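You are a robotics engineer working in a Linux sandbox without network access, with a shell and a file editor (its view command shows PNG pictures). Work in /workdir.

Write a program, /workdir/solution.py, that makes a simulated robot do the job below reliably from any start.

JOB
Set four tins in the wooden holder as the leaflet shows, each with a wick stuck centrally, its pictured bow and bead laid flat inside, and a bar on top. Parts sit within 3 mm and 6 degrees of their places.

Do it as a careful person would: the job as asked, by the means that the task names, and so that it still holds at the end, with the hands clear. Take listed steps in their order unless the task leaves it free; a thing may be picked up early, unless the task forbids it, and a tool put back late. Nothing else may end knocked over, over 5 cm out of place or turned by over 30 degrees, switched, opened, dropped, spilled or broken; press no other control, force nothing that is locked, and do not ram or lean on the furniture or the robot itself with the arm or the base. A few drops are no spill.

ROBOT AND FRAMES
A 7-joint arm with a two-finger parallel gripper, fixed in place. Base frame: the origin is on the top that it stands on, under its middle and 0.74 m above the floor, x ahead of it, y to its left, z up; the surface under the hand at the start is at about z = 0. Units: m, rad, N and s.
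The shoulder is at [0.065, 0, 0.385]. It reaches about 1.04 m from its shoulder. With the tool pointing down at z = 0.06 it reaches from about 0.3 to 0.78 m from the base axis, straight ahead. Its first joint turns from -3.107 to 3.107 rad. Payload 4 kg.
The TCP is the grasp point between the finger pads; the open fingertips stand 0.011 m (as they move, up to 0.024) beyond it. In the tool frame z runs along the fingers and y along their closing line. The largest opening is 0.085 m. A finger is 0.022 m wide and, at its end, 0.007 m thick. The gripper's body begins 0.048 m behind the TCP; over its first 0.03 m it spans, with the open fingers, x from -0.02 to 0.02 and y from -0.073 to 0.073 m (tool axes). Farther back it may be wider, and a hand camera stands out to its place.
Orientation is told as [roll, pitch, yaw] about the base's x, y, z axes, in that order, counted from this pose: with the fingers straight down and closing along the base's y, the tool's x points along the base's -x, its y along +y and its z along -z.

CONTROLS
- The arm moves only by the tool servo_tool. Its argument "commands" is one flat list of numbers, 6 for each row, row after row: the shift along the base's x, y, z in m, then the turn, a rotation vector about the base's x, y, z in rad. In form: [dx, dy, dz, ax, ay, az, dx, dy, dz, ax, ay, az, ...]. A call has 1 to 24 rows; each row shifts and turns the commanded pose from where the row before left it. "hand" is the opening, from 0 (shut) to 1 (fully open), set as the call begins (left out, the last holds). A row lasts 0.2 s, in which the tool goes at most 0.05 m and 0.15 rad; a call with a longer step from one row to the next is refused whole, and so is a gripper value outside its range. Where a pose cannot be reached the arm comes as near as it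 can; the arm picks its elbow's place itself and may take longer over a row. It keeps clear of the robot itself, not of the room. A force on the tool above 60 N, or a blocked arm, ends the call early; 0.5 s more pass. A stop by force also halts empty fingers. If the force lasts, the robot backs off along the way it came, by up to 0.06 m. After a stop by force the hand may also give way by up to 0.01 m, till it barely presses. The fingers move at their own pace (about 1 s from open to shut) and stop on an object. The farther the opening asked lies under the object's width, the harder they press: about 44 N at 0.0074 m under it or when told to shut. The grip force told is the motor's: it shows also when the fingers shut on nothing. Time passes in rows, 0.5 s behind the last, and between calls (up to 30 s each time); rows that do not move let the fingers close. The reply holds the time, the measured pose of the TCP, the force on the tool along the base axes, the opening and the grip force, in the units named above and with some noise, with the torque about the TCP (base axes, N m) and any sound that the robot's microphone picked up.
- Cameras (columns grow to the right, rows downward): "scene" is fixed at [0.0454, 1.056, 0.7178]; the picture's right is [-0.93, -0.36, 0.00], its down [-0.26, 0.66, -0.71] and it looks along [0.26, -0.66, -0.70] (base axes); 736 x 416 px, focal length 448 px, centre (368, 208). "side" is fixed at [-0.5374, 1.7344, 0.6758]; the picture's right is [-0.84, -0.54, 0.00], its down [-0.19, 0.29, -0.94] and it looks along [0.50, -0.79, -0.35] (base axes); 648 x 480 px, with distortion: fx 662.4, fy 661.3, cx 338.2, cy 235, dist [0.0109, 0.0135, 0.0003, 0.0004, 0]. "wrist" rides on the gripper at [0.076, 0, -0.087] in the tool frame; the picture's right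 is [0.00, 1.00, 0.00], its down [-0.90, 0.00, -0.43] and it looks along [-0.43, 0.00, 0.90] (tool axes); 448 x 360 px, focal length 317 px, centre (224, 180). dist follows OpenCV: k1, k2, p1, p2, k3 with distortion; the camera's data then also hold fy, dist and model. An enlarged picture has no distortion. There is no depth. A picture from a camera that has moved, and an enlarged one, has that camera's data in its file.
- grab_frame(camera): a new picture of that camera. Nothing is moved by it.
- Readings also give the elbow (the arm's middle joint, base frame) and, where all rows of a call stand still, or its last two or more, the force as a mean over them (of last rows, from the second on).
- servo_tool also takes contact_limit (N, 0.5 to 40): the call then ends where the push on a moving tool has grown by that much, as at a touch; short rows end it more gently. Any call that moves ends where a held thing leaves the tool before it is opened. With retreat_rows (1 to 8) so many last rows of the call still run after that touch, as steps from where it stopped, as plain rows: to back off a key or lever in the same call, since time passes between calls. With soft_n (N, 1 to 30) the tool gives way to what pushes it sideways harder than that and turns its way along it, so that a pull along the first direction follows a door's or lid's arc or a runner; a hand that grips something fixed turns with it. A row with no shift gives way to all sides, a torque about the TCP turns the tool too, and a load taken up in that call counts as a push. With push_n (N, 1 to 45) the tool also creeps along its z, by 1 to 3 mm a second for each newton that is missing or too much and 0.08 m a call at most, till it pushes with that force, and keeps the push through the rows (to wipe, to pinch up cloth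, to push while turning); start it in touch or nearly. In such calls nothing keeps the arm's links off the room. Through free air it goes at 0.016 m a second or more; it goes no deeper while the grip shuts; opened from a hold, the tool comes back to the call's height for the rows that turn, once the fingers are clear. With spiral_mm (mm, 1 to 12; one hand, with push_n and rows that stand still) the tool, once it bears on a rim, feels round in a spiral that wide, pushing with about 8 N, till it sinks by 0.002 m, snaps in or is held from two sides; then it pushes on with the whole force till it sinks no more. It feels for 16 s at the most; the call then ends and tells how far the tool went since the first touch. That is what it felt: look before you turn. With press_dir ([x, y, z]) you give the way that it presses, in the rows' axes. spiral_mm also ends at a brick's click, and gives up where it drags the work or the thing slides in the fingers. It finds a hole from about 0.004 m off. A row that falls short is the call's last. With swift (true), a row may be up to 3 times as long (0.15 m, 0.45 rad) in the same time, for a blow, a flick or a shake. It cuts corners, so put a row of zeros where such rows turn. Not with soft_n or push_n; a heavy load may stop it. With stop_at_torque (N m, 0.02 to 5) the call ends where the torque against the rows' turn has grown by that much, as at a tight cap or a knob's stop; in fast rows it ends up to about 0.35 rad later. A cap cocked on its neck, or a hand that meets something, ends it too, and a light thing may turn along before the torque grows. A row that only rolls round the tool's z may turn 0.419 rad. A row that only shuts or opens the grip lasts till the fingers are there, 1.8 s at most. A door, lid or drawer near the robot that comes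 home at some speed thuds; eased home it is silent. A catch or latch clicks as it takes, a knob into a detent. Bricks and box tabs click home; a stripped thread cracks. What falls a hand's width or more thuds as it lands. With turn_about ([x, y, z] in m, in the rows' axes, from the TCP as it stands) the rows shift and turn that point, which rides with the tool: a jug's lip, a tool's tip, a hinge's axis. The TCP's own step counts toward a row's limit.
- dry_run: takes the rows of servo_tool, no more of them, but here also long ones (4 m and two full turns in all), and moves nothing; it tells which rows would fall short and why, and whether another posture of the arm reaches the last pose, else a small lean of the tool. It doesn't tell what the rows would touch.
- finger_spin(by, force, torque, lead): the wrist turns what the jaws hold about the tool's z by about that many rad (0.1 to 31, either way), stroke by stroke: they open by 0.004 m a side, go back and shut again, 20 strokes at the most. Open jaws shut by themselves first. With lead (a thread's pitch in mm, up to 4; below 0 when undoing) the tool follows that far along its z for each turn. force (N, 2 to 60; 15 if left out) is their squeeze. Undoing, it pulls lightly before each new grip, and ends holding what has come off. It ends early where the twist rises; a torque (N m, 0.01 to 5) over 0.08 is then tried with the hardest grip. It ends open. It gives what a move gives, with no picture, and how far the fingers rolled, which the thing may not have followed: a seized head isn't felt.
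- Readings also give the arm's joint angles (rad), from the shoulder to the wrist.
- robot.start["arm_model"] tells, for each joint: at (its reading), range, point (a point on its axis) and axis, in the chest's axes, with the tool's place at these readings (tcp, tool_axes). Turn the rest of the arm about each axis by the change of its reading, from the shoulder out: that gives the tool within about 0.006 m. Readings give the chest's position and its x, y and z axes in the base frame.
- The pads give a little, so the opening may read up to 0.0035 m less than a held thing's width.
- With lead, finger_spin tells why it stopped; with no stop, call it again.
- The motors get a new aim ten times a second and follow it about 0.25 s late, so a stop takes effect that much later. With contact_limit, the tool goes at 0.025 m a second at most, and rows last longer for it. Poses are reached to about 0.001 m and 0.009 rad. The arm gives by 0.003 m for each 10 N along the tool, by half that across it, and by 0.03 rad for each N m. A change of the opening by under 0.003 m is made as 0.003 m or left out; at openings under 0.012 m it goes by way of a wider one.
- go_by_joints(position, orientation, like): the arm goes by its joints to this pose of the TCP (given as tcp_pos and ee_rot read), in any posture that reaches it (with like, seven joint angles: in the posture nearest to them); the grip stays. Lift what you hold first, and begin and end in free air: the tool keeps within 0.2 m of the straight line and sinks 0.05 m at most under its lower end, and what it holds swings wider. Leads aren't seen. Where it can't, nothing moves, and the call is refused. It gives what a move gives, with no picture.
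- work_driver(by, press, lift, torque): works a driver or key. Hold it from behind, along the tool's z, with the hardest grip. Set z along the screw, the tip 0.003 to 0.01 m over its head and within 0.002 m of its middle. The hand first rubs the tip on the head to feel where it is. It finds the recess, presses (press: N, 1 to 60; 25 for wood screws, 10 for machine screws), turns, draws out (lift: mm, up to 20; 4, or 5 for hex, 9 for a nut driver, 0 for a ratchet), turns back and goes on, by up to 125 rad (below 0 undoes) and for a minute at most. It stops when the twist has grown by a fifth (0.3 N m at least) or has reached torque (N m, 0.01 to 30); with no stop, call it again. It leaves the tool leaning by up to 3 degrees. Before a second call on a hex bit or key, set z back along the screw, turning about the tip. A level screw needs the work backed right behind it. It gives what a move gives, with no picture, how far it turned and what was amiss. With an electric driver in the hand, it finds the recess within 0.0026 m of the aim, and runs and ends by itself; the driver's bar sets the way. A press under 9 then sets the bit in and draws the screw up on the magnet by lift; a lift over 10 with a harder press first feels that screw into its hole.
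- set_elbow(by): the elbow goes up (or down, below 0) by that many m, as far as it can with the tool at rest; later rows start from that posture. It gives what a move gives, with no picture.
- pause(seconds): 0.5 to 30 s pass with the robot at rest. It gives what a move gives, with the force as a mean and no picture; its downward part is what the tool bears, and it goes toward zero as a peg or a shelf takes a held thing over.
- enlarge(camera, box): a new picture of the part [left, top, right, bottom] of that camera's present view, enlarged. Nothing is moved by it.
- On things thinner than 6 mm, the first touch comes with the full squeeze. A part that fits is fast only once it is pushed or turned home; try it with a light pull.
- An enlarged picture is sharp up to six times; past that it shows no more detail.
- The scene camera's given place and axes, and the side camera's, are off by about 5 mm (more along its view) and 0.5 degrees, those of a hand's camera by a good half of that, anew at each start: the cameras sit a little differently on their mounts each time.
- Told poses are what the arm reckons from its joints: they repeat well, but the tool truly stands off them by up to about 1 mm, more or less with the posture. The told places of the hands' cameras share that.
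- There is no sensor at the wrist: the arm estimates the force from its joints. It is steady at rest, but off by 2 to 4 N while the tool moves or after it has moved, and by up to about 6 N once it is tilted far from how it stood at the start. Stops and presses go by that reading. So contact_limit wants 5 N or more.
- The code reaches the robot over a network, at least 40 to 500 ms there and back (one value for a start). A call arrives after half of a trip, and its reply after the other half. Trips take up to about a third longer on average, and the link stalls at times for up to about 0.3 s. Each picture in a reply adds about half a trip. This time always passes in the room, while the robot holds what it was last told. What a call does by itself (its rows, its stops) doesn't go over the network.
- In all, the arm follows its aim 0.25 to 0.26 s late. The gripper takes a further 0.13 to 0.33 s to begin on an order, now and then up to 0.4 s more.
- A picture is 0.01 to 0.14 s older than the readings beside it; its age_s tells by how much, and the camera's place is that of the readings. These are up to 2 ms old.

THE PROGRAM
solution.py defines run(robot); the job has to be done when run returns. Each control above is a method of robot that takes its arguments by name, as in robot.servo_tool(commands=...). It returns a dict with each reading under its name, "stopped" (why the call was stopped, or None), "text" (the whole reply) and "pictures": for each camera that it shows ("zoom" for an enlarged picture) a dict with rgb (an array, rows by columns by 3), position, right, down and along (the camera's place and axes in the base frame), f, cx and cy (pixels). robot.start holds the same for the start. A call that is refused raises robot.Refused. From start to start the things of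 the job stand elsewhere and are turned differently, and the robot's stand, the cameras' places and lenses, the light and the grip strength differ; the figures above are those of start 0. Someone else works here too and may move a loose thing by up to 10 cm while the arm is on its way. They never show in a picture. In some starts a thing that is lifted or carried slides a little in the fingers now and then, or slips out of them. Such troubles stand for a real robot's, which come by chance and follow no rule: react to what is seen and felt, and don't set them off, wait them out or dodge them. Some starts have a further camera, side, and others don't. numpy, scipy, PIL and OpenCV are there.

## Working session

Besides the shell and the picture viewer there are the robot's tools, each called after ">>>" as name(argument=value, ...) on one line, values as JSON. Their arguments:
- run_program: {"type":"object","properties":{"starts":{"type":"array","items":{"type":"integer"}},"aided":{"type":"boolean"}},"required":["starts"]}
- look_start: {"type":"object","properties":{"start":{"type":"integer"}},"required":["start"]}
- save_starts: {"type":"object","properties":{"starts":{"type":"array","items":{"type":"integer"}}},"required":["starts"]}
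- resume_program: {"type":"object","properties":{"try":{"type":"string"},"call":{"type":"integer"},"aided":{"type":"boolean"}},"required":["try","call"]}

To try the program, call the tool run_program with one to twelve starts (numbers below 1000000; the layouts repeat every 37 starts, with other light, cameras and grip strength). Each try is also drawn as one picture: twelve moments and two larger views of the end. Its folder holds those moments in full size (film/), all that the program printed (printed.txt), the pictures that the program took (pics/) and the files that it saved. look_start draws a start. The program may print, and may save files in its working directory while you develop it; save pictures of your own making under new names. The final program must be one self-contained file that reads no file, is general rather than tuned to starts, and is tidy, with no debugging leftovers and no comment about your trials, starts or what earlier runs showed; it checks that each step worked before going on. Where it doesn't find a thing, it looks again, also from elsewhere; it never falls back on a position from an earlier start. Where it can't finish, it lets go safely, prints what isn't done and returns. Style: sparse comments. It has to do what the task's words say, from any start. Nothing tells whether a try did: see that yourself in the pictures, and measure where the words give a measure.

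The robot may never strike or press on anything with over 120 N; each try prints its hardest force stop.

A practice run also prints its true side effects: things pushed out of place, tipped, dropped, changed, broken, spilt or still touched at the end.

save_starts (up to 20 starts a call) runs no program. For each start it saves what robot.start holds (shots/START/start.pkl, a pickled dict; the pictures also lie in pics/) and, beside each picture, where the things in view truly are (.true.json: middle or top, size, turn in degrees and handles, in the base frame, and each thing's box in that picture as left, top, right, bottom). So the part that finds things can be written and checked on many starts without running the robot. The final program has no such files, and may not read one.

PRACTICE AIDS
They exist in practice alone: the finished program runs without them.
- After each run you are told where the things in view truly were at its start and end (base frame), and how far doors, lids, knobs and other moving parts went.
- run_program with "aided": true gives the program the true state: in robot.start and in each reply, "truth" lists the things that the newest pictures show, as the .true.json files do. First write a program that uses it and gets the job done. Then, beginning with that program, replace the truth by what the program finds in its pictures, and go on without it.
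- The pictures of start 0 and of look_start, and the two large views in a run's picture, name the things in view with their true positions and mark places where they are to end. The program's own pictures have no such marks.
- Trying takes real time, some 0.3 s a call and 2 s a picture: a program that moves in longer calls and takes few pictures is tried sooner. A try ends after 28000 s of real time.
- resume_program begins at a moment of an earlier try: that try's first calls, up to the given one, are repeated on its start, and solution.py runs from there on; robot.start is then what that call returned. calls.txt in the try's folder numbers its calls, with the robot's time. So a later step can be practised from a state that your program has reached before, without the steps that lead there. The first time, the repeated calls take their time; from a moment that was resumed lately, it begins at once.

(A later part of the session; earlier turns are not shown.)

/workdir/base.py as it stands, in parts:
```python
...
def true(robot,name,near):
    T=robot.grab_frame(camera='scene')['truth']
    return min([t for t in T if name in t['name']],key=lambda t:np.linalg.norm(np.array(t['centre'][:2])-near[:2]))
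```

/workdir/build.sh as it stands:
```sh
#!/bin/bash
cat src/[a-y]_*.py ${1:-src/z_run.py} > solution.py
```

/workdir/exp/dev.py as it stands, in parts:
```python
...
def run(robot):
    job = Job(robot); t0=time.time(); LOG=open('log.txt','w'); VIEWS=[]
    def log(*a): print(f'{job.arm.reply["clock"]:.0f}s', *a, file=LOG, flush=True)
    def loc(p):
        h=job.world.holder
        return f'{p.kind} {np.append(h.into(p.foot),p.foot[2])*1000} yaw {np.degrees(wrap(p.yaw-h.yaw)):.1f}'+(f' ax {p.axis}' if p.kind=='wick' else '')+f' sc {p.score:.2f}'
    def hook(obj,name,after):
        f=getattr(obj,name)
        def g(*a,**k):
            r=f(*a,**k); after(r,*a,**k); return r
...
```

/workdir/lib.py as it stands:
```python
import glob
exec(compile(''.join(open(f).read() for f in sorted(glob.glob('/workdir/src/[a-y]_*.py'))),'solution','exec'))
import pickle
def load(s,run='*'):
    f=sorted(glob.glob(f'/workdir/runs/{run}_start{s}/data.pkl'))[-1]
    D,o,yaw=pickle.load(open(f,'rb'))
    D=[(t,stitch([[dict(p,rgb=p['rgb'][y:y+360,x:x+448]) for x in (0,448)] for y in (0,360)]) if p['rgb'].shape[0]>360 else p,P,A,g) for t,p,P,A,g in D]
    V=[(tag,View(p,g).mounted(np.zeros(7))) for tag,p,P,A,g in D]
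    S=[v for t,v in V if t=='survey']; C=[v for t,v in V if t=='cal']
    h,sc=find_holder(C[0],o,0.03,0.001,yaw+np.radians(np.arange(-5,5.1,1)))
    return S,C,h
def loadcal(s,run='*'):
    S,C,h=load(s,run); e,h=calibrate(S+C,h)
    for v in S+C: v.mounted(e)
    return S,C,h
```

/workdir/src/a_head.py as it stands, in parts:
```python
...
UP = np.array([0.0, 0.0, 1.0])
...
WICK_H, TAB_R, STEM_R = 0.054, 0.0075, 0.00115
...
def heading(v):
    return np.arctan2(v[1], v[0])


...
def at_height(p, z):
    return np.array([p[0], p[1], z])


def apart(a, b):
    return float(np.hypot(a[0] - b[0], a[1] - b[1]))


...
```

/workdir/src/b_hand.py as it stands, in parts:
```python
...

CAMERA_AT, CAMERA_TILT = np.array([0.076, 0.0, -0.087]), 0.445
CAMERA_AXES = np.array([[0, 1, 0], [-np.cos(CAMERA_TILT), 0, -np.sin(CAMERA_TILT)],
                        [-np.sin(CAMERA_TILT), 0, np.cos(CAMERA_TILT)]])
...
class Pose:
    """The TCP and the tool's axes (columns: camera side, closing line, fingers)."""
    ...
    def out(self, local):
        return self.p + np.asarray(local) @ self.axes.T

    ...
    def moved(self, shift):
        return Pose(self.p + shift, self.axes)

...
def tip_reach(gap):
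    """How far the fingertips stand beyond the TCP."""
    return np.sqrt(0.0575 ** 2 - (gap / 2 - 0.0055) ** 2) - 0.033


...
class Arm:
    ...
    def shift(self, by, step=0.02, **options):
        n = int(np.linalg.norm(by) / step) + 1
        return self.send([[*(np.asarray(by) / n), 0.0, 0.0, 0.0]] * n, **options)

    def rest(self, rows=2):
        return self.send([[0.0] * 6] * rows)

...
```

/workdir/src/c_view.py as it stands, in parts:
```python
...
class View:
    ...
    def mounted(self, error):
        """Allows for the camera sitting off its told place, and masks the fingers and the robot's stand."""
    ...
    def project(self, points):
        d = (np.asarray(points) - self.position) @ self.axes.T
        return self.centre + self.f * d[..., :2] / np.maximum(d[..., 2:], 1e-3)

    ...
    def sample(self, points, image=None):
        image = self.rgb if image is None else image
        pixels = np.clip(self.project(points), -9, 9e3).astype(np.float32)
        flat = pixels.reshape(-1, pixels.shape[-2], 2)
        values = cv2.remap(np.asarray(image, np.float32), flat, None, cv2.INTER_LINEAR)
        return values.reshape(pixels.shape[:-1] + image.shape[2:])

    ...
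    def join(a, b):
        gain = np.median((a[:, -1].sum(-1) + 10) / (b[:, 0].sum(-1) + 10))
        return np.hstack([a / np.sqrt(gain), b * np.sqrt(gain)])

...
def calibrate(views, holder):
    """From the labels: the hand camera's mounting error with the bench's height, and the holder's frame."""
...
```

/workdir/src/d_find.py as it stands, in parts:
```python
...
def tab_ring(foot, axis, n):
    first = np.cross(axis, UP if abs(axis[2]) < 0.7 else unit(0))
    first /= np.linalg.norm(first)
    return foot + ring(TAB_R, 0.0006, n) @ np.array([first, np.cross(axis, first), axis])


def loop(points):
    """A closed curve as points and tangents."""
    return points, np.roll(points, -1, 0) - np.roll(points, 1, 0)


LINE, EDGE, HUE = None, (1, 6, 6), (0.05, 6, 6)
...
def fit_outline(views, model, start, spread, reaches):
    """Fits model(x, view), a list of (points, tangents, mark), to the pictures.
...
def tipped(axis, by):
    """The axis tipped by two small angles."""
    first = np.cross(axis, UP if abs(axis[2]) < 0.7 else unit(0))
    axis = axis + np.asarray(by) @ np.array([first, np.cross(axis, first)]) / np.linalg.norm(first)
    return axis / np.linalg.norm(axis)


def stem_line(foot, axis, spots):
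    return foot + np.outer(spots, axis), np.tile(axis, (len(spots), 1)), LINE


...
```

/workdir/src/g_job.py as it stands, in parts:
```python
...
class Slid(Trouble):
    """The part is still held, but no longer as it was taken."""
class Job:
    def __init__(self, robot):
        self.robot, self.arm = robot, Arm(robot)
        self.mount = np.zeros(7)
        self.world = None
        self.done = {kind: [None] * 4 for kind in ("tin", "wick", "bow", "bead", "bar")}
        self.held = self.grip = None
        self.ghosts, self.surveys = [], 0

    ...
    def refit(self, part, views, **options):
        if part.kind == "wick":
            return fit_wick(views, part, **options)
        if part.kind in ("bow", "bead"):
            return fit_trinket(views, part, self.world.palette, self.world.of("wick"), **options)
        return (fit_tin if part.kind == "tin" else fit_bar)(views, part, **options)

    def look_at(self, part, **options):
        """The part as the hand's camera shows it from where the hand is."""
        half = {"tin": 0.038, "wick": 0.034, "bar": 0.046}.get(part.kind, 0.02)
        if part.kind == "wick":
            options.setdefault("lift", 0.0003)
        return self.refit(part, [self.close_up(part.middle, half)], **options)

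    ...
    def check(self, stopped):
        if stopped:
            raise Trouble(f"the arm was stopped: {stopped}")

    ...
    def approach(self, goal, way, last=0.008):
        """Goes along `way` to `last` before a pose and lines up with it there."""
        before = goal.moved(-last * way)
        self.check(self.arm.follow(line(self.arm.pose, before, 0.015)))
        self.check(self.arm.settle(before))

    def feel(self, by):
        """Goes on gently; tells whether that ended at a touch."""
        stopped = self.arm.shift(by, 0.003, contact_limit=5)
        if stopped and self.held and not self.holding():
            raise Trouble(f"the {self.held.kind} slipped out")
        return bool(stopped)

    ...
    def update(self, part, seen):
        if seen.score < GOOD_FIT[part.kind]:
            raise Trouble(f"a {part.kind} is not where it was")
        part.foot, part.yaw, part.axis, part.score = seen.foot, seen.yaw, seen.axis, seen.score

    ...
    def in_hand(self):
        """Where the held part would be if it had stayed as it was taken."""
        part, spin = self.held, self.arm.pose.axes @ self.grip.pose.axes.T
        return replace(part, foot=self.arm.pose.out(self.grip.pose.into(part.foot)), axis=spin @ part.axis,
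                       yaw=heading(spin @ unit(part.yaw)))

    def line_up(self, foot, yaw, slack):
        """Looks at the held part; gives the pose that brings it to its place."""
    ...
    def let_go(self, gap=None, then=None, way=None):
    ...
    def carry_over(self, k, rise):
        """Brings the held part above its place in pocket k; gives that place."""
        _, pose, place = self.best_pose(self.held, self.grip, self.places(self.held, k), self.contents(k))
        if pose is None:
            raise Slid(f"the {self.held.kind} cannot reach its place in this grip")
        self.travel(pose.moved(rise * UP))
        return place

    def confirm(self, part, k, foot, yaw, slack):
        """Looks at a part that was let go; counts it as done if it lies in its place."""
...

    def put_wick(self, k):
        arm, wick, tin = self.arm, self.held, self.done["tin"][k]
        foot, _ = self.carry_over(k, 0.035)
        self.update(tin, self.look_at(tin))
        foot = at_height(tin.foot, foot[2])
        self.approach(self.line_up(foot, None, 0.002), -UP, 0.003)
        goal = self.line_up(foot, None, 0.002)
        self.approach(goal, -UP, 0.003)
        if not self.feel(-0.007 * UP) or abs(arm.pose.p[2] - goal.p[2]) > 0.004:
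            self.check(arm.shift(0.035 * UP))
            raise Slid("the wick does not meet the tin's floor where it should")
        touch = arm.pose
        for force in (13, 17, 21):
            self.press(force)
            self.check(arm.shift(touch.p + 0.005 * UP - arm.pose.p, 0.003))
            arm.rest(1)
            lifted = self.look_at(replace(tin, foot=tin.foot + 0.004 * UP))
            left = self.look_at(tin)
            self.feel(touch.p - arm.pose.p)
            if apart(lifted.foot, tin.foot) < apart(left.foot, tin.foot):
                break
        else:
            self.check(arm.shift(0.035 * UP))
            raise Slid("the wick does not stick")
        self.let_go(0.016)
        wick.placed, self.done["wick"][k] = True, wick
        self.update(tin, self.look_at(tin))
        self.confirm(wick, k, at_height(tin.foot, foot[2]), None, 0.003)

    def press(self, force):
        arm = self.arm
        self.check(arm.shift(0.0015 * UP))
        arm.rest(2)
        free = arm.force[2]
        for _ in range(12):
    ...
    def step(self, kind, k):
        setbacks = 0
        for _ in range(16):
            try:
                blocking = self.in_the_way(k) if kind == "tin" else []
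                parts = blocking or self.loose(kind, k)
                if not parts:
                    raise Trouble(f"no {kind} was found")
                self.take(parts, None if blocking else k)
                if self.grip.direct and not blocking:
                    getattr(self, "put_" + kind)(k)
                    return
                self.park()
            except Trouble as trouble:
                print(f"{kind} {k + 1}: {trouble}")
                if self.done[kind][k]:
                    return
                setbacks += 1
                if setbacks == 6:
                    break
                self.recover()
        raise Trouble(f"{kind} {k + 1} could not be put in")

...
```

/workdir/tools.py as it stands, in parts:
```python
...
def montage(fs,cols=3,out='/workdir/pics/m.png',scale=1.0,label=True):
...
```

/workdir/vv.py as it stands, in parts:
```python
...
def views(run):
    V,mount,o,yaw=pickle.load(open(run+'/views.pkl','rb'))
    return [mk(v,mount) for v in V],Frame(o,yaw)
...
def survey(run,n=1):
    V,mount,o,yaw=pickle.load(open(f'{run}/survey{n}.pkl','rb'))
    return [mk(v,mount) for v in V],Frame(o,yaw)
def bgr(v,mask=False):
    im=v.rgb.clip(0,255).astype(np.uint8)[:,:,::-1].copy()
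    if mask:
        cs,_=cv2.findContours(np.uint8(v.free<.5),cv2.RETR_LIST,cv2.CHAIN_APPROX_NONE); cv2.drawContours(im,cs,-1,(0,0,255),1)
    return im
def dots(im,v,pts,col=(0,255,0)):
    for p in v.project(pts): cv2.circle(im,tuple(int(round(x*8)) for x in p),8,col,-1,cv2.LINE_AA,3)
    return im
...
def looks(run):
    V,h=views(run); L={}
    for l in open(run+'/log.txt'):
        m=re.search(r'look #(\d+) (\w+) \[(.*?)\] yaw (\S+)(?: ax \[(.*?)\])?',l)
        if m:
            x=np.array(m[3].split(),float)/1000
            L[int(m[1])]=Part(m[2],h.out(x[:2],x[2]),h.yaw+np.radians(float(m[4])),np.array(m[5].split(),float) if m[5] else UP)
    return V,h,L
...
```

```bash
cd /workdir && sed -i 's/np.array(\[0.076, 0.0, -0.087\])/np.array([0.076, 0.0, -0.0857])/' src/b_hand.py && python - <<'E'
from vv import *
def tipoff(v,lev):
    position,axes=v.told; position=position-lev*UP
    tool = Pose(position - axes.T @ CAMERA_AXES @ CAMERA_AT, axes.T @ CAMERA_AXES)
    tip=tip_reach(v.gap); out=[]
    for sg in (1,-1):
        d=np.arange(-0.004,0.004,0.0001)
        P=tool.out([[[0.011+x,sg*(v.gap/2+y),tip] for y in (0.002,0.003,0.004,0.005)] for x in d])
        px=v.project(P)
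        if px.min()<2 or px[...,0].max()>v.rgb.shape[1]-2 or px[...,1].max()>v.rgb.shape[0]-2: return None
        t=v.sample(P,v.tone).mean(1); g=np.linalg.norm(t[4:]-t[:-4],axis=1); out.append(d[2+np.argmax(g)]*1000)
    for sg in (1,-1):
        d=np.arange(-0.002,0.003,0.0001)
        P=tool.out([[[0.011,sg*(v.gap/2+0.006+x),tip-z] for z in (0.005,0.006,0.007)] for x in d])
        t=v.sample(P,v.tone).mean(1); g=np.linalg.norm(t[4:]-t[:-4],axis=1); out.append(6+d[2+np.argmax(g)]*1000)
    return out
for run in ('019_start0','020_start0','020_start2','020_start5'):
    V,h=views('runs/'+run); m=pickle.load(open(f'runs/{run}/views.pkl','rb'))[1]
    S,_=survey('runs/'+run)
    R={}
    for v in V+S:
        o=tipoff(v,m[6])
        if o: R.setdefault(round(v.gap*1000/3)*3,[]).append(o)
    print(run,m*1000,{g:(len(o),np.median(o,0)) for g,o in R.items()})
for s in (7,15,16,18):
    S,C,h=load(s,'018'); e,h=calibrate(S+C,h)
    o=[tipoff(v.mounted(e),e[6]) for v in S]
    print(s,e*1000,np.median([x for x in o if x],0) if any(o) else None)
E
```

```text
019_start0 [-0.57  0.12 -4.28 -0.67  4.51  0.42 -0.05] {57: (6, array([-1.35, -1.5 ,  7.85,  5.85])), 84: (14, array([-1.9, -1.8,  6.6,  6.3]))}
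020_start0 [-0.54  0.27 -3.91 -0.31  4.48  1.13 -0.27] {57: (4, array([-1.4 , -1.5 ,  6.6 ,  5.65])), 18: (6, array([-1.8, -1.8,  6.6,  6.4])), 3: (12, array([-2. ,  0.2,  6.1,  5.9])), 84: (14, array([-1.8, -1.8,  6.4,  6.1]))}
020_start2 [-2.44  0.66 -2.9  -2.07 -0.97  2.78  0.02] {57: (4, array([-1.2 , -1.5 ,  6.2 ,  5.95])), 18: (6, array([-1.5, -1.5,  6.6,  6.5])), 3: (12, array([-1.3, -1.6,  6.1,  6. ])), 84: (15, array([-1.4, -1.5,  6.4,  6.3]))}
020_start5 [ 0.83  0.52 -3.59 -0.83  3.37 -1.27  0.68] {57: (4, array([-1.7 , -2.  ,  6.55,  5.65])), 18: (7, array([-2.1, -2.1,  6.8,  6.3])), 3: (12, array([-1.9,  0.4,  6.3,  5.9])), 84: (15, array([-2.2, -2.2,  6.7,  6.2]))}
7 [-2.03 -3.56  0.49 -3.16  0.62 -0.9   0.69] [-2.15 -2.15  6.3   6.5 ]
15 [ 0.27  2.81 -0.89  2.17  1.2  -0.47 -0.15] [-2.1 -2.1  6.4  6.3]
16 [-1.02 -0.88  6.06 -0.4  -0.93 -5.68 -0.05] [-1.5 -1.9  7.3  5.8]
18 [-0.39  0.14  1.49  0.73 -1.62  1.72  0.23] [-2.6 -2.4  6.3  6.2]
```

```bash
cd /workdir && python - <<'E'
from vv import *
S,h=survey('runs/020_start0'); m=pickle.load(open(f'runs/020_start0/views.pkl','rb'))[1]
ims=[]
for v in (S[3],S[7]):
    im=(np.clip(bgr(v)/255.,0,1)**0.55*255).astype(np.uint8)
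    position,axes=v.told; position=position-m[6]*UP
    tool = Pose(position - axes.T @ CAMERA_AXES @ CAMERA_AT, axes.T @ CAMERA_AXES)
    tip=tip_reach(v.gap)
    for x in (0.011,0,-0.011):
        for y in (v.gap/2,-v.gap/2):
            dots(im,v,tool.out([[x,y,tip-d] for d in np.arange(0,0.038,0.005)]),(0,255,0) if x>0 else (255,0,0))
    ims+= [cv2.resize(im[400:,100:400],None,fx=2.2,fy=2.2,interpolation=cv2.INTER_CUBIC)]
montage(ims,2)
E
```

```text
(no output)
```

View /workdir/pics/m.png

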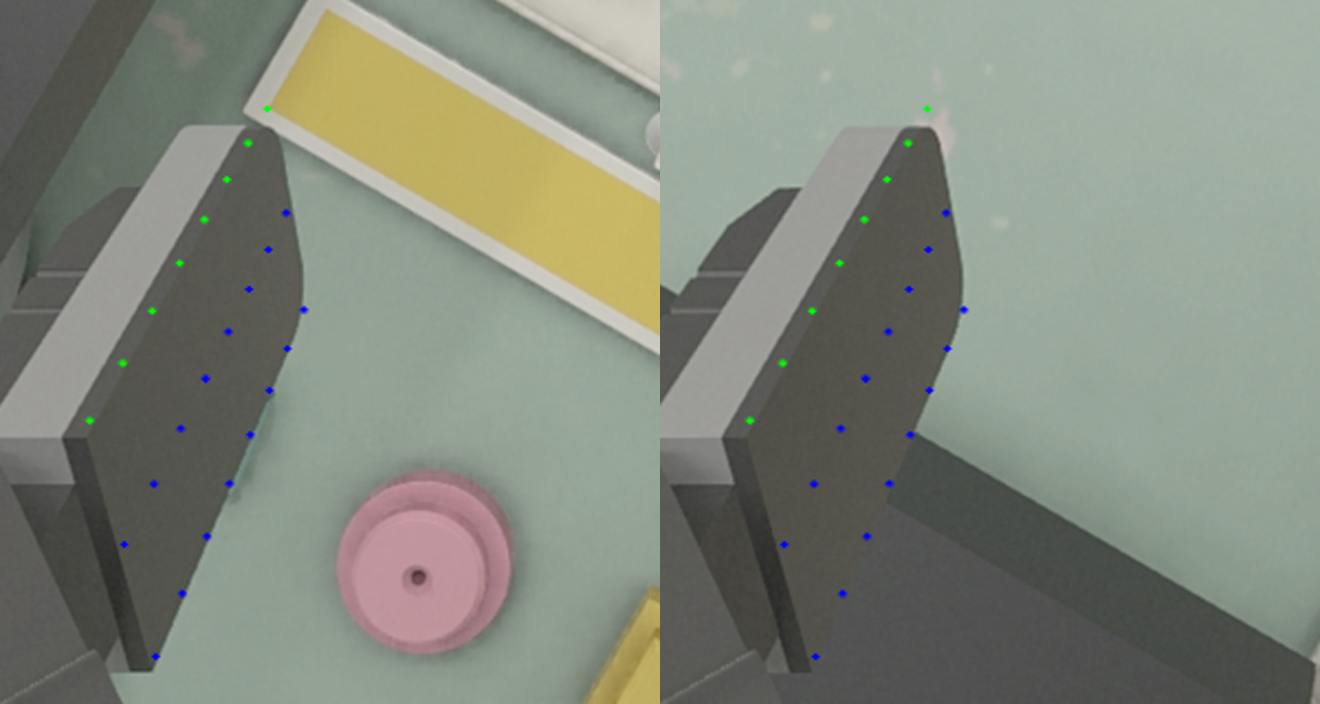

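```bash
cd /workdir && grep -n -B3 -A14 "not where" runs/020_start5/log.txt | cut -c1-130 | head -30; ./lg 020 5 | grep "look.*tin" | head -14; ./lg 020 2 | grep "look.*tin" | head -12
```

```text
37-204s   look #5 tin [45.76 43.46  6.  ] yaw 0.0 sc 1.00 d [-0.24  0.46] 0.0
38-204s PLAN 2 tin [ 31.11 250.68   0.  ] yaw 0.0 sc 0.99 cost 0.33 direct True rights False lean [10. -3.  0.] twist 0.03 w 0.072
39-209s   look #6 tin [ 29.83 249.35   0.  ] yaw 0.0 sc 0.11 d [-1.28 -1.33] 0.0
40:!! tin 3: a tin is not where it was
41-292s STOCK 161 
42-    tin [-18.91 217.88   0.  ] yaw 0.0 sc 0.99 
43-    tin [-99.07 321.38   0.  ] yaw 0.0 sc 0.92 
44-    bar [138.92  13.33   0.  ] yaw 151.1 sc 0.94 
45-    bar [ 79.94 346.6    0.  ] yaw 41.2 sc 0.90 
46-    bar [201.52 297.46   0.  ] yaw 74.3 sc 0.88 
47-    bar [-204.07  -65.22    0.  ] yaw 12.0 sc 0.88 
48-    wick [-171.73 -165.98   -0.51] yaw 0.0 ax [-0.01  0.    1.  ] sc 0.98 
49-    wick [-120.76 -107.01   -0.35] yaw 0.0 ax [-0.  0.  1.] sc 0.97 
50-    wick [ 165.19 -149.84   -0.11] yaw 0.0 ax [-0.01  0.    1.  ] sc 0.95 
51-    wick [-55.05 -36.98   5.25] yaw 0.0 ax [-0.01  0.    1.  ] sc 0.93 
52-    bead [ -68.88 -199.      4.  ] yaw -81.3 sc 0.85 
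53-    bow [  57.22 -152.75    4.  ] yaw -0.1 sc 0.83 
54-    bead [  57.29 -198.89    4.  ] yaw -128.9 sc 0.82 
143s   look #0 tin [130.24 178.91   0.  ] yaw 0.0 sc 1.00 d [-0.19  0.75] 0.0
161s   look #1 tin [-45.45  43.14  26.4 ] yaw 15.1 sc 0.99 d [-0.03  0.07] 0.0
171s   look #2 tin [-45.12  42.76   6.  ] yaw 0.0 sc 1.00 d [ 0.88 -0.24] 0.0
175s   look #3 tin [-84.95 162.09   0.  ] yaw 0.0 sc 1.00 d [-0.48  0.75] 0.0
192s   look #4 tin [46.98 43.08 25.8 ] yaw -15.1 sc 1.00 d [0.8  0.65] 0.0
204s   look #5 tin [45.76 43.46  6.  ] yaw 0.0 sc 1.00 d [-0.24  0.46] 0.0
209s   look #6 tin [ 29.83 249.35   0.  ] yaw 0.0 sc 0.11 d [-1.28 -1.33] 0.0
314s   look #7 tin [-19.49 218.69   0.  ] yaw 0.0 sc 1.00 d [-0.58  0.8 ] 0.0
332s   look #8 tin [ 47.42 -42.55  26.2 ] yaw -14.8 sc 1.00 d [0.58 0.52] 0.0
342s   look #9 tin [ 45.97 -42.98   6.  ] yaw 0.0 sc 1.00 d [-0.03  0.02] 0.0
374s   look #11 tin [-99.05 321.82   0.  ] yaw 0.0 sc 1.00 d [0.02 0.44] 0.0
394s   look #12 tin [-45.23 -42.66  26.69] yaw -14.8 sc 1.00 d [0.75 0.22] 0.0
404s   look #13 tin [-45.84 -42.92   6.  ] yaw 0.0 sc 1.00 d [0.16 0.08] 0.0
428s   look #15 tin [-45.39  43.23   6.  ] yaw 0.0 sc 0.99 d [-0.27  0.47] 0.0
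166s   look #0 tin [-253.1   114.78    0.  ] yaw 45.0 sc 1.00 d [-0.87  1.38] 0.0
189s   look #1 tin [-45.82  43.71  26.  ] yaw 14.9 sc 1.00 d [0.7  0.41] 0.0
198s   look #2 tin [-46.35  43.17   6.  ] yaw 45.0 sc 0.99 d [-0.35  0.17] 0.0
204s   look #3 tin [-179.04  -86.01    0.  ] yaw 45.0 sc 1.00 d [-0.6   1.36] 0.0
222s   look #4 tin [45.99 43.88 25.3 ] yaw 29.7 sc 1.00 d [0.27 0.58] 0.0
237s   look #5 tin [46.06 43.54  6.  ] yaw 45.0 sc 0.99 d [0.06 0.54] 0.0
242s   look #6 tin [-194.51   21.18    0.  ] yaw 45.0 sc 1.00 d [-0.78  1.2 ] 0.0
257s   look #7 tin [ 46.03 -43.03  26.  ] yaw -0.0 sc 1.00 d [ 0.43 -0.21] 0.0
267s   look #8 tin [ 46.3  -43.31   6.  ] yaw 45.0 sc 1.00 d [ 0.3  -0.31] 0.0
273s   look #9 tin [135.55  86.09   0.  ] yaw 45.0 sc 1.00 d [0.06 1.02] 0.0
292s   look #10 tin [-45.85 -43.18  25.  ] yaw 59.7 sc 1.00 d [-0.    0.01] 0.0
303s   look #11 tin [-46.15 -42.63   6.  ] yaw 45.0 sc 0.99 d [-0.15  0.37] 0.0
```

```bash
cd /workdir && cat > ed.py <<'E'
def sub(f,a,b,n=1):
    p=f'/workdir/src/{f}.py'; s=open(p).read()
    assert s.count(a)>=1, ('missing',f,a[:70])
    assert n!=1 or s.count(a)==1, ('dup',f,a[:70])
    open(p,'w').write(s.replace(a,b))
def fn(f,name,new):
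    """replace def/class block by name"""
    import re
    p=f'/workdir/src/{f}.py'; L=open(p).read().split('\n')
    idx=[i for i,l in enumerate(L) if re.match(r'\s*(def|class) '+name+r'\b',l)]
    assert len(idx)==1,(name,idx)
    i=idx[0]; ind=len(L[i])-len(L[i].lstrip()); j=i+1
    while j<len(L) and (not L[j].strip() or len(L[j])-len(L[j].lstrip())>ind): j+=1
    while not L[j-1].strip(): j-=1
    if not new.strip():
        while j<len(L) and not L[j].strip(): j+=1
        L[i:j]=[]
    else: L[i:j]=new.strip('\n').split('\n')
    open(p,'w').write('\n'.join(L))
E
python - <<'E'
from ed import *
fn('d_find','fit_wick','''
def fit_wick(views, wick, reaches=(0.003, 0.0015, 0.001), lift=0.003, sway=0.03, held=False):
    """The wick as the pictures show it, scored by its tab and, unless the fingers hide that, its stem."""
    def model(x, view):
        axis = tipped(wick.axis, x[3:])
        tab = (*loop(tab_ring(x[:3], axis, 32)), EDGE)
        return [tab] if held else [tab, stem_line(x[:3], axis, np.linspace(0.01, WICK_H - 0.003, 16))]

    x, shares = fit_outline(views, model, [*wick.foot, 0, 0], np.array([0.005, 0.005, lift, sway, sway]), reaches)
    axis = tipped(wick.axis, x[3:])
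    return replace(wick, foot=x[:3], axis=axis, yaw=heading(axis) if wick.lying else wick.yaw, score=np.prod(shares))
''')
sub('g_job','''            options.setdefault("lift", 0.0003)''','''            options = {"lift": 0.0003, "held": self.held is not None, **options}''')
fn('g_job','put_wick','''
    def put_wick(self, k):
        arm, wick, tin = self.arm, self.held, self.done["tin"][k]
        foot, _ = self.carry_over(k, 0.035)
        self.update(tin, self.look_at(tin))
        goal = self.line_up(at_height(tin.foot, foot[2]), None, 0.003)
        for _ in range(3):
            self.approach(goal, -UP, 0.005)
            if not self.feel(-0.01 * UP) or abs(arm.pose.p[2] - goal.p[2]) > 0.005:
                self.check(arm.shift(0.035 * UP))
                raise Slid("the wick does not meet the tin's floor where it should")
            self.update(tin, self.look_at(tin))
            seen = self.look_at(replace(self.in_hand(), foot=at_height(self.in_hand().foot, foot[2])))
            if apart(seen.foot, tin.foot) < 0.0008:
                break
            goal = arm.pose.moved(at_height(tin.foot - seen.foot, 0.0))
        touch = arm.pose
        for force in (13, 17, 21):
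            self.press(force)
            self.check(arm.shift(touch.p + 0.005 * UP - arm.pose.p, 0.003))
            arm.rest(1)
            lifted = self.look_at(replace(tin, foot=tin.foot + 0.004 * UP))
            left = self.look_at(tin)
            self.feel(touch.p - arm.pose.p)
            if apart(lifted.foot, tin.foot) < apart(left.foot, tin.foot):
                break
        else:
            self.check(arm.shift(0.035 * UP))
            raise Slid("the wick does not stick")
        self.let_go(0.016)
        wick.placed, self.done["wick"][k] = True, wick
        self.update(tin, self.look_at(tin))
        self.confirm(wick, k, at_height(tin.foot, foot[2]), None, 0.003)
''')
E
sed -i 's/if setbacks == 6:/if setbacks == self.patience:/; s/self.ghosts, self.surveys = \[\], 0/self.ghosts, self.surveys, self.patience = [], 0, 6/' src/g_job.py; sed -i 's/job = Job(robot); t0/job = Job(robot); job.patience=3; t0/' exp/dev.py
python - <<'E'
from vv import *
for s in (0,2,5):
    V,h,L=looks(f'runs/020_start{s}')
    for k,p in L.items():
        if p.kind=='wick' and p.foot[2]>.03:
            p.axis=UP.copy()
            a=fit_wick([V[k]],p,lift=0.0003,held=True); b=fit_wick([V[k]],p,lift=0.005,sway=0.2,held=True)
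            T=V[k].told[1].T@CAMERA_AXES
            print(s,k,round(a.score,2),(a.foot-p.foot)@T*1000,'free',(b.foot-p.foot)@T*1000,np.degrees(b.axis@T)[:2],round(b.score,2))
E
./build.sh exp/dev.py
```

```text
0 14 0.96 [ 0.05  0.03 -0.01] free [ 0.71  0.02 -1.72] [2.45 0.28] 0.96
0 17 0.96 [ 0.04  0.04 -0.01] free [ 0.58  0.03 -1.5 ] [2.71 0.12] 0.96
0 20 0.96 [ 0.    0.01 -0.01] free [ 0.63  0.03 -1.67] [ 2.33 -0.43] 0.96
0 23 0.96 [ 0.02  0.05 -0.01] free [ 0.58  0.04 -1.53] [ 2.71 -0.05] 0.96
0 26 0.96 [-0.    0.02 -0.01] free [ 0.54  0.02 -1.52] [2.73 0.1 ] 0.96
0 29 0.96 [ 0.04  0.04 -0.01] free [ 0.56 -0.   -1.37] [2.56 0.55] 0.96
2 14 0.96 [-0.    0.02 -0.01] free [ 0.61 -0.03 -1.68] [2.63 0.69] 0.96
2 17 0.92 [-0.05 -0.02 -0.01] free [ 0.62 -0.07 -1.74] [2.34 0.39] 0.92
2 20 0.92 [ 0.03  0.04 -0.01] free [ 0.72 -0.04 -1.96] [2.86 0.13] 0.92
2 23 0.92 [-0.04  0.07 -0.01] free [ 0.56 -0.02 -1.51] [2.09 0.51] 0.92
2 26 0.92 [-0.    0.01 -0.01] free [ 0.64 -0.08 -1.71] [2.47 0.31] 0.92
2 29 0.96 [ 0.02  0.03 -0.01] free [ 0.74 -0.03 -1.93] [ 2.72 -0.12] 0.96
5 16 0.93 [ 0.06  0.04 -0.01] free [ 0.49  0.04 -1.28] [ 2.65 -0.12] 0.93
5 19 0.92 [-0.03  0.01 -0.01] free [ 0.67  0.02 -1.83] [ 2.27 -0.1 ] 0.92
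5 22 0.93 [-0.    0.01 -0.01] free [ 0.76  0.02 -1.98] [2.69 0.31] 0.93
5 25 0.92 [-0.04 -0.03 -0.01] free [ 0.56 -0.02 -1.6 ] [ 2.16 -0.2 ] 0.92
5 28 0.92 [-0.04  0.01 -0.01] free [ 0.67  0.02 -1.82] [2.36 0.04] 0.92
5 31 0.92 [-0.05  0.01 -0.01] free [ 0.55 -0.01 -1.57] [2.25 0.06] 0.92
```

>>> run_program(starts=[0,2,5])

```text
start 0: the program ran to its end; ended at 675 s after 507 calls; force stops 0; side effects: none; picture: runs/021_start0/film.png
truly, at the start (base frame, m): unwicked tin middle [0.212, 0.672, 0.013], turned -129.0 degrees; tabbed wick middle [0.19, 0.301, 0.027], turned -136.0 degrees; puffy black bow middle [0.251, 0.247, 0.008], turned -80.0 degrees; large yellow bead middle [0.209, 0.201, 0.011], turned -90.0 degrees; wick bar middle [0.468, 0.701, 0.006], turned 145.0 degrees; unwicked tin middle [0.073, 0.474, 0.013], turned 24.0 degrees; tabbed wick middle [0.37, 0.261, 0.027], turned 70.0 degrees; puffy red bow middle [0.167, 0.247, 0.008], turned -105.0 degrees; large green bead middle [0.293, 0.201, 0.011], turned -90.0 degrees; wick bar middle [0.348, 0.554, 0.006], turned -97.0 degrees; unwicked tin middle [0.39, 0.443, 0.013], turned 142.0 degrees; tabbed wick middle [0.391, 0.089, 0.027], turned -164.0 degrees; puffy blue bow middle [0.293, 0.247, 0.008], turned -90.0 degrees; large pink bead middle [0.167, 0.201, 0.011], turned -90.0 degrees; wick bar middle [0.25, 0.568, 0.006], turned 98.0 degrees; unwicked tin middle [0.072, 0.671, 0.013], turned -63.0 degrees
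truly, at the end (base frame, m): unwicked tin middle [0.282, 0.357, 0.019], turned -144.0 degrees; puffy black bow middle [0.251, 0.247, 0.008], turned -80.0 degrees; large yellow bead middle [0.209, 0.201, 0.011], turned -90.0 degrees; wick bar middle [0.468, 0.701, 0.006], turned 145.0 degrees; unwicked tin middle [0.282, 0.443, 0.019], turned -7.0 degrees; tabbed wick middle [0.19, 0.443, 0.033], turned 100.0 degrees; puffy red bow middle [0.167, 0.247, 0.008], turned -105.0 degrees; large green bead middle [0.293, 0.201, 0.011], turned -90.0 degrees; wick bar middle [0.348, 0.554, 0.006], turned -97.0 degrees; unwicked tin middle [0.19, 0.358, 0.019], turned 157.0 degrees; tabbed wick middle [0.393, 0.121, 0.029], turned -163.0 degrees; puffy blue bow middle [0.293, 0.247, 0.008], turned -90.0 degrees; large pink bead middle [0.167, 0.201, 0.011], turned -90.0 degrees; wick bar middle [0.25, 0.568, 0.006], turned 98.0 degrees; unwicked tin middle [0.397, 0.122, 0.013], turned -137.0 degrees; large orange bead middle [0.251, 0.201, 0.011], turned -90.0 degrees
wick 1: the wick does not stick
wick 1: a tin is not where it was
wick 1: a tin is not where it was
Stopping: wick 1 could not be put in
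Not done: wick 1, wick 2, wick 3, wick 4, bow 1, bow 2, bow 3, bow 4, bead 1, bead 2, bead 3, bead 4, bar 1, bar 2, bar 3, bar 4
real 336

start 2: the program ran to its end; ended at 1439 s after 1130 calls; force stops 0; side effects: none; picture: runs/021_start2/film.png
truly, at the start (base frame, m): unwicked tin middle [0.422, 0.375, 0.013], turned 77.0 degrees; tabbed wick middle [0.578, -0.079, 0.027], turned 75.0 degrees; puffy black bow middle [0.423, -0.003, 0.008], turned -125.0 degrees; large yellow bead middle [0.361, -0.006, 0.011], turned -135.0 degrees; wick bar middle [0.72, 0.2, 0.006], turned -70.0 degrees; unwicked tin middle [0.398, 0.268, 0.013], turned -130.0 degrees; tabbed wick middle [0.399, -0.202, 0.027], turned 80.0 degrees; puffy red bow middle [0.364, 0.056, 0.008], turned -150.0 degrees; large green bead middle [0.42, -0.065, 0.011], turned -135.0 degrees; wick bar middle [0.757, 0.31, 0.006], turned -50.0 degrees; unwicked tin middle [0.333, 0.181, 0.013], turned 45.0 degrees; tabbed wick middle [0.311, -0.115, 0.027], turned 52.0 degrees; puffy blue bow middle [0.453, -0.033, 0.008], turned -135.0 degrees; large pink bead middle [0.331, 0.024, 0.011], turned -135.0 degrees; wick bar middle [0.502, 0.302, 0.006], turned 0.0 degrees; unwicked tin middle [0.677, 0.081, 0.013], turned -135.0 degrees
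truly, at the end (base frame, m): unwicked tin middle [0.518, 0.179, 0.019], turned 44.0 degrees; tabbed wick middle [0.521, 0.052, 0.035], turned 66.0 degrees; puffy black bow middle [0.423, -0.003, 0.008], turned -125.0 degrees; large yellow bead middle [0.361, -0.006, 0.011], turned -135.0 degrees; wick bar middle [0.72, 0.2, 0.006], turned -70.0 degrees; unwicked tin middle [0.522, 0.053, 0.019], turned -174.0 degrees; tabbed wick middle [0.517, 0.179, 0.035], turned 123.0 degrees; puffy red bow middle [0.364, 0.056, 0.008], turned -150.0 degrees; large green bead middle [0.42, -0.065, 0.011], turned -135.0 degrees; wick bar middle [0.757, 0.31, 0.006], turned -50.0 degrees; unwicked tin middle [0.583, 0.114, 0.019], turned 32.0 degrees; tabbed wick middle [0.311, -0.115, 0.027], turned 52.0 degrees; puffy blue bow middle [0.453, -0.033, 0.008], turned -135.0 degrees; large pink bead middle [0.331, 0.024, 0.011], turned -135.0 degrees; wick bar middle [0.502, 0.302, 0.006], turned 0.0 degrees; unwicked tin middle [0.458, 0.118, 0.019], turned -120.0 degrees
wick 2: the wick does not stick
wick 2: the wick does not stick
wick 3: the wick does not stick
wick 3: the wick does not stick
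wick 3: the wick does not stick
Stopping: wick 3 could not be put in
Not done: wick 3, wick 4, bow 1, bow 2, bow 3, bow 4, bead 1, bead 2, bead 3, bead 4, bar 1, bar 2, bar 3, bar 4
real 668

start 5: the program ran to its end; ended at 1418 s after 1264 calls; force stops 0; side effects: none; picture: runs/021_start5/film.png
truly, at the start (base frame, m): unwicked tin middle [0.151, 0.612, 0.013], turned 170.0 degrees; tabbed wick middle [0.115, 0.343, 0.027], turned 168.0 degrees; puffy black bow middle [0.251, 0.297, 0.008], turned -80.0 degrees; large yellow bead middle [0.209, 0.251, 0.011], turned -90.0 degrees; wick bar middle [0.438, 0.747, 0.006], turned 74.0 degrees; unwicked tin middle [0.137, 0.772, 0.013], turned 146.0 degrees; tabbed wick middle [0.401, 0.3, 0.027], turned -107.0 degrees; puffy red bow middle [0.167, 0.297, 0.008], turned -105.0 degrees; large green bead middle [0.293, 0.251, 0.011], turned -90.0 degrees; wick bar middle [0.375, 0.463, 0.006], turned -29.0 degrees; unwicked tin middle [0.266, 0.701, 0.013], turned 91.0 degrees; tabbed wick middle [0.064, 0.284, 0.027], turned 19.0 degrees; puffy blue bow middle [0.293, 0.297, 0.008], turned -90.0 degrees; large pink bead middle [0.167, 0.251, 0.011], turned -90.0 degrees; wick bar middle [0.316, 0.797, 0.006], turned 42.0 degrees; unwicked tin middle [0.366, 0.628, 0.013], turned 19.0 degrees
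truly, at the end (base frame, m): unwicked tin middle [0.282, 0.492, 0.019], turned 156.0 degrees; tabbed wick middle [0.281, 0.491, 0.035], turned 172.0 degrees; puffy black bow middle [0.251, 0.297, 0.008], turned -80.0 degrees; large yellow bead middle [0.209, 0.251, 0.011], turned -90.0 degrees; wick bar middle [0.438, 0.747, 0.006], turned 74.0 degrees; unwicked tin middle [0.191, 0.407, 0.019], turned 154.0 degrees; tabbed wick middle [0.401, 0.3, 0.027], turned -107.0 degrees; puffy red bow middle [0.167, 0.297, 0.008], turned -105.0 degrees; large green bead middle [0.293, 0.251, 0.011], turned -90.0 degrees; wick bar middle [0.375, 0.463, 0.006], turned -29.0 degrees; unwicked tin middle [0.282, 0.407, 0.019], turned 77.0 degrees; tabbed wick middle [0.064, 0.284, 0.027], turned 19.0 degrees; puffy blue bow middle [0.293, 0.297, 0.008], turned -90.0 degrees; large pink bead middle [0.167, 0.251, 0.011], turned -90.0 degrees; wick bar middle [0.316, 0.797, 0.006], turned 42.0 degrees; unwicked tin middle [0.19, 0.493, 0.019], turned 33.0 degrees
tin 4: the grip on a tin failed
wick 1: the wick does not stick
wick 1: the wick does not stick
wick 2: the wick does not stick
wick 2: the wick does not stick
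wick 2: the wick does not stick
Stopping: wick 2 could not be put in
Not done: wick 2, wick 3, wick 4, bow 1, bow 2, bow 3, bow 4, bead 1, bead 2, bead 3, bead 4, bar 1, bar 2, bar 3, bar 4
real 684
```

```bash
cd /workdir && sed -i 's/cut -c1-150/sed "s,STOP stopped in row.*as much as was asked.*gap,touch gap,; s,direct ,D,; s,rights ,R," | tr -s " " | cut -c1-140/' lg; ./lg 021 0 | sed -n '/PLAN 0 wick/,$p' | head -42; echo; ./lg 021 2 | sed -n '/PLAN 0 wick/,$p' | head -50;  ./lg 021 5 | grep -B8 -A3 "grip on"
```

```text
287s PLAN 0 wick [ 154.86 -311.02 -0.71] yaw -0.0 ax [-0. 0.01 1. ] sc 0.96 cost 0.0 DTrue RFalse lean [ 0. -0. 0.] twist -0.0 w 0.018
294s look #12 wick [ 154.61 -311.35 -0.71] yaw -0.0 ax [0. 0. 1.] sc 0.94 d [-0.24 -0.32] 0.0
298s feel [ -0.25 -0.28 -25.69] False z 55.4 F [-2.4 1.2 0.6]
306s took gap 0.0023 37.8 q [ 0.2 0.7 -0. 2.2 0.1 0.3 -0.1]
310s look #13 tin [-45.71 43.32 6. ] yaw -0.0 sc 0.97 d [0.08 0.27] 0.0
310s look #14 wick [-45.97 43.8 41.9 ] yaw 60.1 ax [-0. 0. 1.] sc 0.96 d [-0.12 1.15] 0.0
316s touch gap 0.0023
316s feel [ -0. -0. -10.] True z 63.8 F [-1.4 1.5 2.5]
316s look #15 tin [-45.86 43.43 6. ] yaw -0.0 sc 0.97 d [-0.15 0.11] 0.0
316s look #16 wick [-46.19 43.87 8. ] yaw 60.1 ax [-0. 0. 1.] sc 0.96 d [-0.54 1.33] 0.0
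327s press 13 [-2. -2.4 16.3] 63.7
329s look #17 tin [-46.19 45.27 10. ] yaw -0.0 sc 0.88 d [-0.32 1.84] 0.0
329s look #18 tin [-46. 43.66 6. ] yaw -0.0 sc 0.99 d [-0.14 0.23] 0.0
331s feel [ 0. -0.3 0.1] False z 63.7 F [-1.7 1.4 5.4]
342s press 17 [-2.9 -1.9 22.4] 63.6
344s look #19 tin [-45.97 45.04 10. ] yaw -0.0 sc 0.85 d [-0.1 1.61] 0.0
344s look #20 tin [-45.72 43.42 6. ] yaw -0.0 sc 0.97 d [ 0.14 -0.01] 0.0
346s feel [-0.2 -0.2 0.2] False z 63.7 F [-1.6 3. 8.9]
363s press 21 [-2.3 -0.2 26.6] 56.1
365s look #21 tin [-46.01 45.03 10. ] yaw -0.0 sc 0.91 d [-0.14 1.6 ] 0.0
365s look #22 tin [-45.88 43.59 6. ] yaw -0.0 sc 0.97 d [-0.02 0.16] 0.0
368s feel [0.4 3. 8.1] False z 63.2 F [-1.8 0.6 -1.5]
!! wick 1: the wick does not stick
377s feel [ 0.27 -0.15 -9.79] False z 57.5 F [-0.2 0.6 -1. ]
383s parked
471s STOCK 247 
471s PLAN 0 wick [ 133.94 -138.83 -0.21] yaw -0.0 ax [-0. 0. 1.] sc 0.92 cost 0.0 DTrue RFalse lean [ 0. -0. 0.] twist 0.08 w 0.018
497s look #23 wick [ 134.01 -139.24 -0.2 ] yaw -0.0 ax [0. 0. 1.] sc 0.97 d [ 0.07 -0.41] 0.0
504s feel [ 0.27 -0.08 -26.28] False z 55.5 F [ 0. -0.3 0.7]
511s took gap 0.0023 38.2 q [ 0.7 0.7 0.1 2. -0.1 0.4 0.2]
515s look #24 tin [-47.48 45.42 6. ] yaw -0.0 sc 0.36 d [-1.61 1.99] 0.0
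!! wick 1: a tin is not where it was
523s feel [-0.25 -0.14 -9.6 ] False z 59.0 F [-0.6 0.9 0. ]
528s parked
622s STOCK 322 
622s PLAN 0 wick [160.3 -79.03 -0.42] yaw -0.0 ax [-0. 0. 1.] sc 0.96 cost 0.0 DTrue RFalse lean [ 0. -0. 0.] twist 0.02 w 0.018
649s look #25 wick [160.36 -79.52 -0.41] yaw -0.0 ax [0. 0. 1.] sc 0.97 d [ 0.05 -0.5 ] 0.0
654s feel [ -0.37 -0.13 -26.09] False z 55.2 F [-1.7 -0.5 -0.8]
664s took gap 0.0023 38.4 q [ 0.7 0.8 -0. 1.8 0. 0.5 0. ]
668s look #26 tin [-47.52 45.41 6. ] yaw -0.0 sc 0.35 d [-1.66 1.98] 0.0
!! wick 1: a tin is not where it was
!! Stopping: wick 1 could not be put in

302s PLAN 0 wick [ 139.34 -310.92 -0.52] yaw 45.0 ax [-0.01 0.01 1. ] sc 0.95 cost 0.0 DTrue RFalse lean [ 0. -0. 0.] twist 0.01 w 0.018
309s look #12 wick [ 139.18 -311.51 -0.51] yaw 45.0 ax [-0.01 0.01 1. ] sc 0.94 d [-0.16 -0.6 ] 0.0
314s feel [ -0.3 0.17 -25.89] False z 55.6 F [0.5 0.2 3. ]
325s took gap 0.0024 28.2 q [-0.6 0.7 -0. 2. 0. 0.4 0. ]
329s look #13 tin [-45.48 44.14 6. ] yaw 45.0 sc 0.99 d [0.19 0.29] 0.0
329s look #14 wick [-45.37 44.66 42.9 ] yaw 89.9 ax [-0.01 0. 1. ] sc 0.92 d [0.37 0.69] 0.0
336s touch gap 0.0024
336s feel [ -0. -0. -10.] True z 64.2 F [0.7 0.9 2.6]
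336s look #15 tin [-45.47 44.33 6. ] yaw 45.0 sc 0.99 d [0.01 0.19] 0.0
336s look #16 wick [-45.58 44.55 8. ] yaw 89.8 ax [-0.01 0. 1. ] sc 0.93 d [-0.04 0.8 ] 0.0
348s press 13 [-1.3 -1.4 17.6] 64.2
350s look #17 tin [-45.24 45.44 10. ] yaw 45.0 sc 0.85 d [0.23 1.11] 0.0
350s look #18 tin [-45.53 44. 6. ] yaw 45.0 sc 0.99 d [-0.06 -0.33] 0.0
352s feel [ 0. -0.1 0. ] False z 64.2 F [ 1.2 -0.4 7.8]
363s press 17 [-2.6 -2.6 23.4] 63.5
366s look #19 tin [-45.17 45.42 10. ] yaw 45.0 sc 0.91 d [0.3 1.1] 0.0
366s look #20 tin [-45.44 44. 6. ] yaw 45.0 sc 0.98 d [ 0.03 -0.33] 0.0
368s feel [-0.2 -0.3 1.1] False z 63.1 F [2.1 1.3 8.9]
384s press 21 [-4. -1.6 28.1] 58.8
387s look #21 tin [-45.8 44.37 10. ] yaw 45.0 sc 0.88 d [-0.33 0.05] 0.0
387s look #22 tin [-46.12 42.87 6. ] yaw 45.0 sc 0.99 d [-0.65 -1.46] 0.0
390s feel [0.5 0.3 5.4] False z 61.4 F [3.8 1.9 2.3]
395s look #23 tin [-45.84 42.72 6. ] yaw 45.0 sc 1.00 d [-0.37 -1.61] 0.0
395s look #24 wick [-47.13 41.71 8. ] yaw 45.0 ax [0. 0. 1.] sc 0.97 d [-1.29 -1.01] 0.0
395s PLAN 1 wick [ 141.35 -136.1 0.24] yaw 45.0 ax [0. 0.01 1. ] sc 0.95 cost 0.0 DTrue RFalse lean [ 0. -0. 0.] twist -0.09 w 0.018
402s look #25 wick [ 141.01 -136.1 0.25] yaw 45.0 ax [ 0. -0. 1.] sc 0.96 d [-0.34 0. ] 0.0
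408s feel [ -0.13 -0.27 -25.93] False z 57.3 F [ 0.9 -0.8 4.3]
417s took gap 0.0024 27.9 q [-0.2 0.8 0. 1.8 -0. 0.6 -0.1]
420s look #26 tin [46.29 43.68 6. ] yaw 45.0 sc 0.97 d [0.01 0.14] 0.0
420s look #27 wick [46.43 44.36 42.95] yaw 74.9 ax [0.01 0. 1. ] sc 0.92 d [-0.06 0.82] 0.0
425s touch gap 0.0024
425s feel [ -0. -0. -10.] True z 65.0 F [-0.6 1.3 4.2]
425s look #28 tin [46.29 43.53 6. ] yaw 45.0 sc 0.99 d [ 0. -0.16] 0.0
425s look #29 wick [46.16 43.73 8. ] yaw 74.9 ax [0.01 0. 1. ] sc 0.93 d [-0.38 0.51] 0.0
437s press 13 [-4. -1.7 16.6] 65.0
439s look #30 tin [46.62 44.69 10. ] yaw 45.0 sc 0.96 d [0.33 1.17] 0.0
439s look #31 tin [45.95 43.49 6. ] yaw 45.0 sc 0.98 d [-0.34 -0.04] 0.0
442s feel [-0.3 -0.1 0. ] False z 65.0 F [-0.7 0.3 7.9]
454s press 17 [-4.8 0.3 21.7] 64.2
456s look #32 tin [46.76 44.71 10. ] yaw 45.0 sc 0.93 d [0.46 1.19] 0.0
456s look #33 tin [46.08 43.52 6. ] yaw 45.0 sc 0.99 d [-0.21 -0. ] 0.0
458s feel [0.1 0.4 1. ] False z 64.0 F [-1. 0.1 9.5]
473s press 21 [-4.9 -1.5 26.5] 61.5
475s look #34 tin [46.64 44.78 10. ] yaw 45.0 sc 0.96 d [0.35 1.26] 0.0
475s look #35 tin [45.97 43.52 6. ] yaw 45.0 sc 0.98 d [-0.32 -0.01] 0.0
478s feel [-0.7 0.1 3.3] False z 61.9 F [3.1 0.9 4.9]
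!! wick 2: the wick does not stick
488s feel [ -0.22 -0.19 -10.05] False z 57.0 F [-0.6 0.2 3.9]
494s parked
585s STOCK 294 
245s look #9 wick [-55.06 -37.07 5.09] yaw 0.0 ax [-0.01 0.01 1. ] sc 0.94 d [-0.06 -0.2 ] 0.0
249s feel [ 0.05 -0.11 -26.19] False z 61.1 F [-0.3 0.5 1.5]
255s took gap 0.0025 16.3 q [ 1.2 0.8 -0.2 1.9 0.3 0.5 -0.2]
264s feel [-0.44 -0.52 -9.89] False z 56.4 F [0.4 1. 0.2]
269s parked
269s PLAN 3 tin [-98.67 321.32 0. ] yaw 0.0 sc 0.96 cost 0.33 DTrue RFalse lean [10. -0. 0.] twist 0.11 w 0.072
275s look #10 tin [-98.63 321.77 0. ] yaw 0.0 sc 1.00 d [0.04 0.44] 0.0
280s feel [ 0.43 3.57 -19.73] False z 34.2 F [0.6 1.1 0. ]
!! tin 4: the grip on a tin failed
376s STOCK 195 
376s PLAN 3 tin [-149.53 321.77 0. ] yaw 0.0 sc 0.93 cost 0.67 DTrue RFalse lean [20. -0. 0.] twist 0.04 w 0.072
399s look #11 tin [-149.83 322.17 0. ] yaw 0.0 sc 1.00 d [-0.31 0.4 ] 0.0
```

```bash
cd /workdir && ./lg 021 5 | grep -E "press|took|stick|feel.*True" | sed -n '8,32p' | cut -c1-70; python - <<'E'
import json,glob
print(open('shots/0/pics/000_wrist.true.json').read()[:900])
E
```

```text
461s feel [ -0. -0. -10.] True z 65.3 F [-0.7 1.8 -0.8]
471s press 13 [-1.2 -3.3 12.4] 64.1
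491s press 17 [ 0.8 -0.3 11.8] 55.2
511s press 21 [-0.7 -3.2 11.4] 55.2
!! wick 1: the wick does not stick
665s took gap 0.0025 16.4 q [ 1.4 0.8 -0.2 1.8 0.2 0.6 -0.2]
675s feel [ -0. -0. -10.] True z 63.7 F [ 0.1 0.7 -0.4]
686s press 13 [-0.3 -2.8 12.1] 63.2
705s press 17 [-0.1 -2.9 15.6] 54.8
725s press 21 [-1.3 -4.1 13.3] 54.7
!! wick 1: the wick does not stick
860s took gap 0.0025 16.5 q [ 1.6 0.8 0.1 1.8 -0.1 0.6 0.2]
871s feel [ -0. -0. -10.] True z 64.2 F [-0.9 0.7 0. ]
881s press 13 [-0.9 -1.6 12.7] 64.1
900s press 17 [ 0.8 -0.5 12.7] 53.4
920s press 21 [-0.6 -1.6 9.9] 53.3
946s took gap 0.0025 16.1 q [ 1.5 0.7 0.1 2.2 -0.2 0.3 0.1]
956s feel [ -0. -0. -10.] True z 64.0 F [-0.7 -0.6 -1. ]
967s press 13 [-0.8 -3.2 11.8] 63.6
986s press 17 [ 0. -1.8 11.8] 53.4
1006s press 21 [-1.7 -2.7 10.6] 53.1
!! wick 2: the wick does not stick
1150s took gap 0.0025 16.0 q [ 1.3 0.8 -0.4 1.8 0.5 0.6 -0.4]
1157s feel [ -0. -0. -10.] True z 64.2 F [-0.5 0. -0.8]
1168s press 13 [-1.1 -2.1 12.7] 64.1
{"time_s": 0.0, "things": [{"name": "unwicked tin", "centre": [0.212, 0.672, 0.013], "size": [0.057, 0.057, 0.026], "yaw": -129.0, "tilt": 0, "foot_top_z": [0.0, 0.026], "box": [311, 180, 354, 221]}, {"name": "tabbed wick", "centre": [0.19, 0.301, 0.027], "size": [0.015, 0.015, 0.054], "yaw": -136.0, "tilt": 0, "foot_top_z": [0.0, 0.054], "box": [44, 176, 67, 200]}, {"name": "puffy black bow", "centre": [0.251, 0.247, 0.008], "size": [0.023, 0.013, 0.008], "yaw": -80.0, "tilt": 0, "foot_top_z": [0.004, 0.012], "box": [26, 215, 43, 226]}, {"name": "large yellow bead", "centre": [0.209, 0.201, 0.011], "size": [0.015, 0.014, 0.014], "yaw": -90.0, "tilt": 0, "foot_top_z": [0.004, 0.018]}, {"name": "wick bar", "centre": [0.468, 0.701, 0.006], "size": [0.076, 0.014, 0.011], "yaw": 145.0, "tilt":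 0, "foot_top_z": [0.0, 0.011], "box": [306, 307, 342, 340]}, {"name": "unwicked tin", "centre": [0.
```

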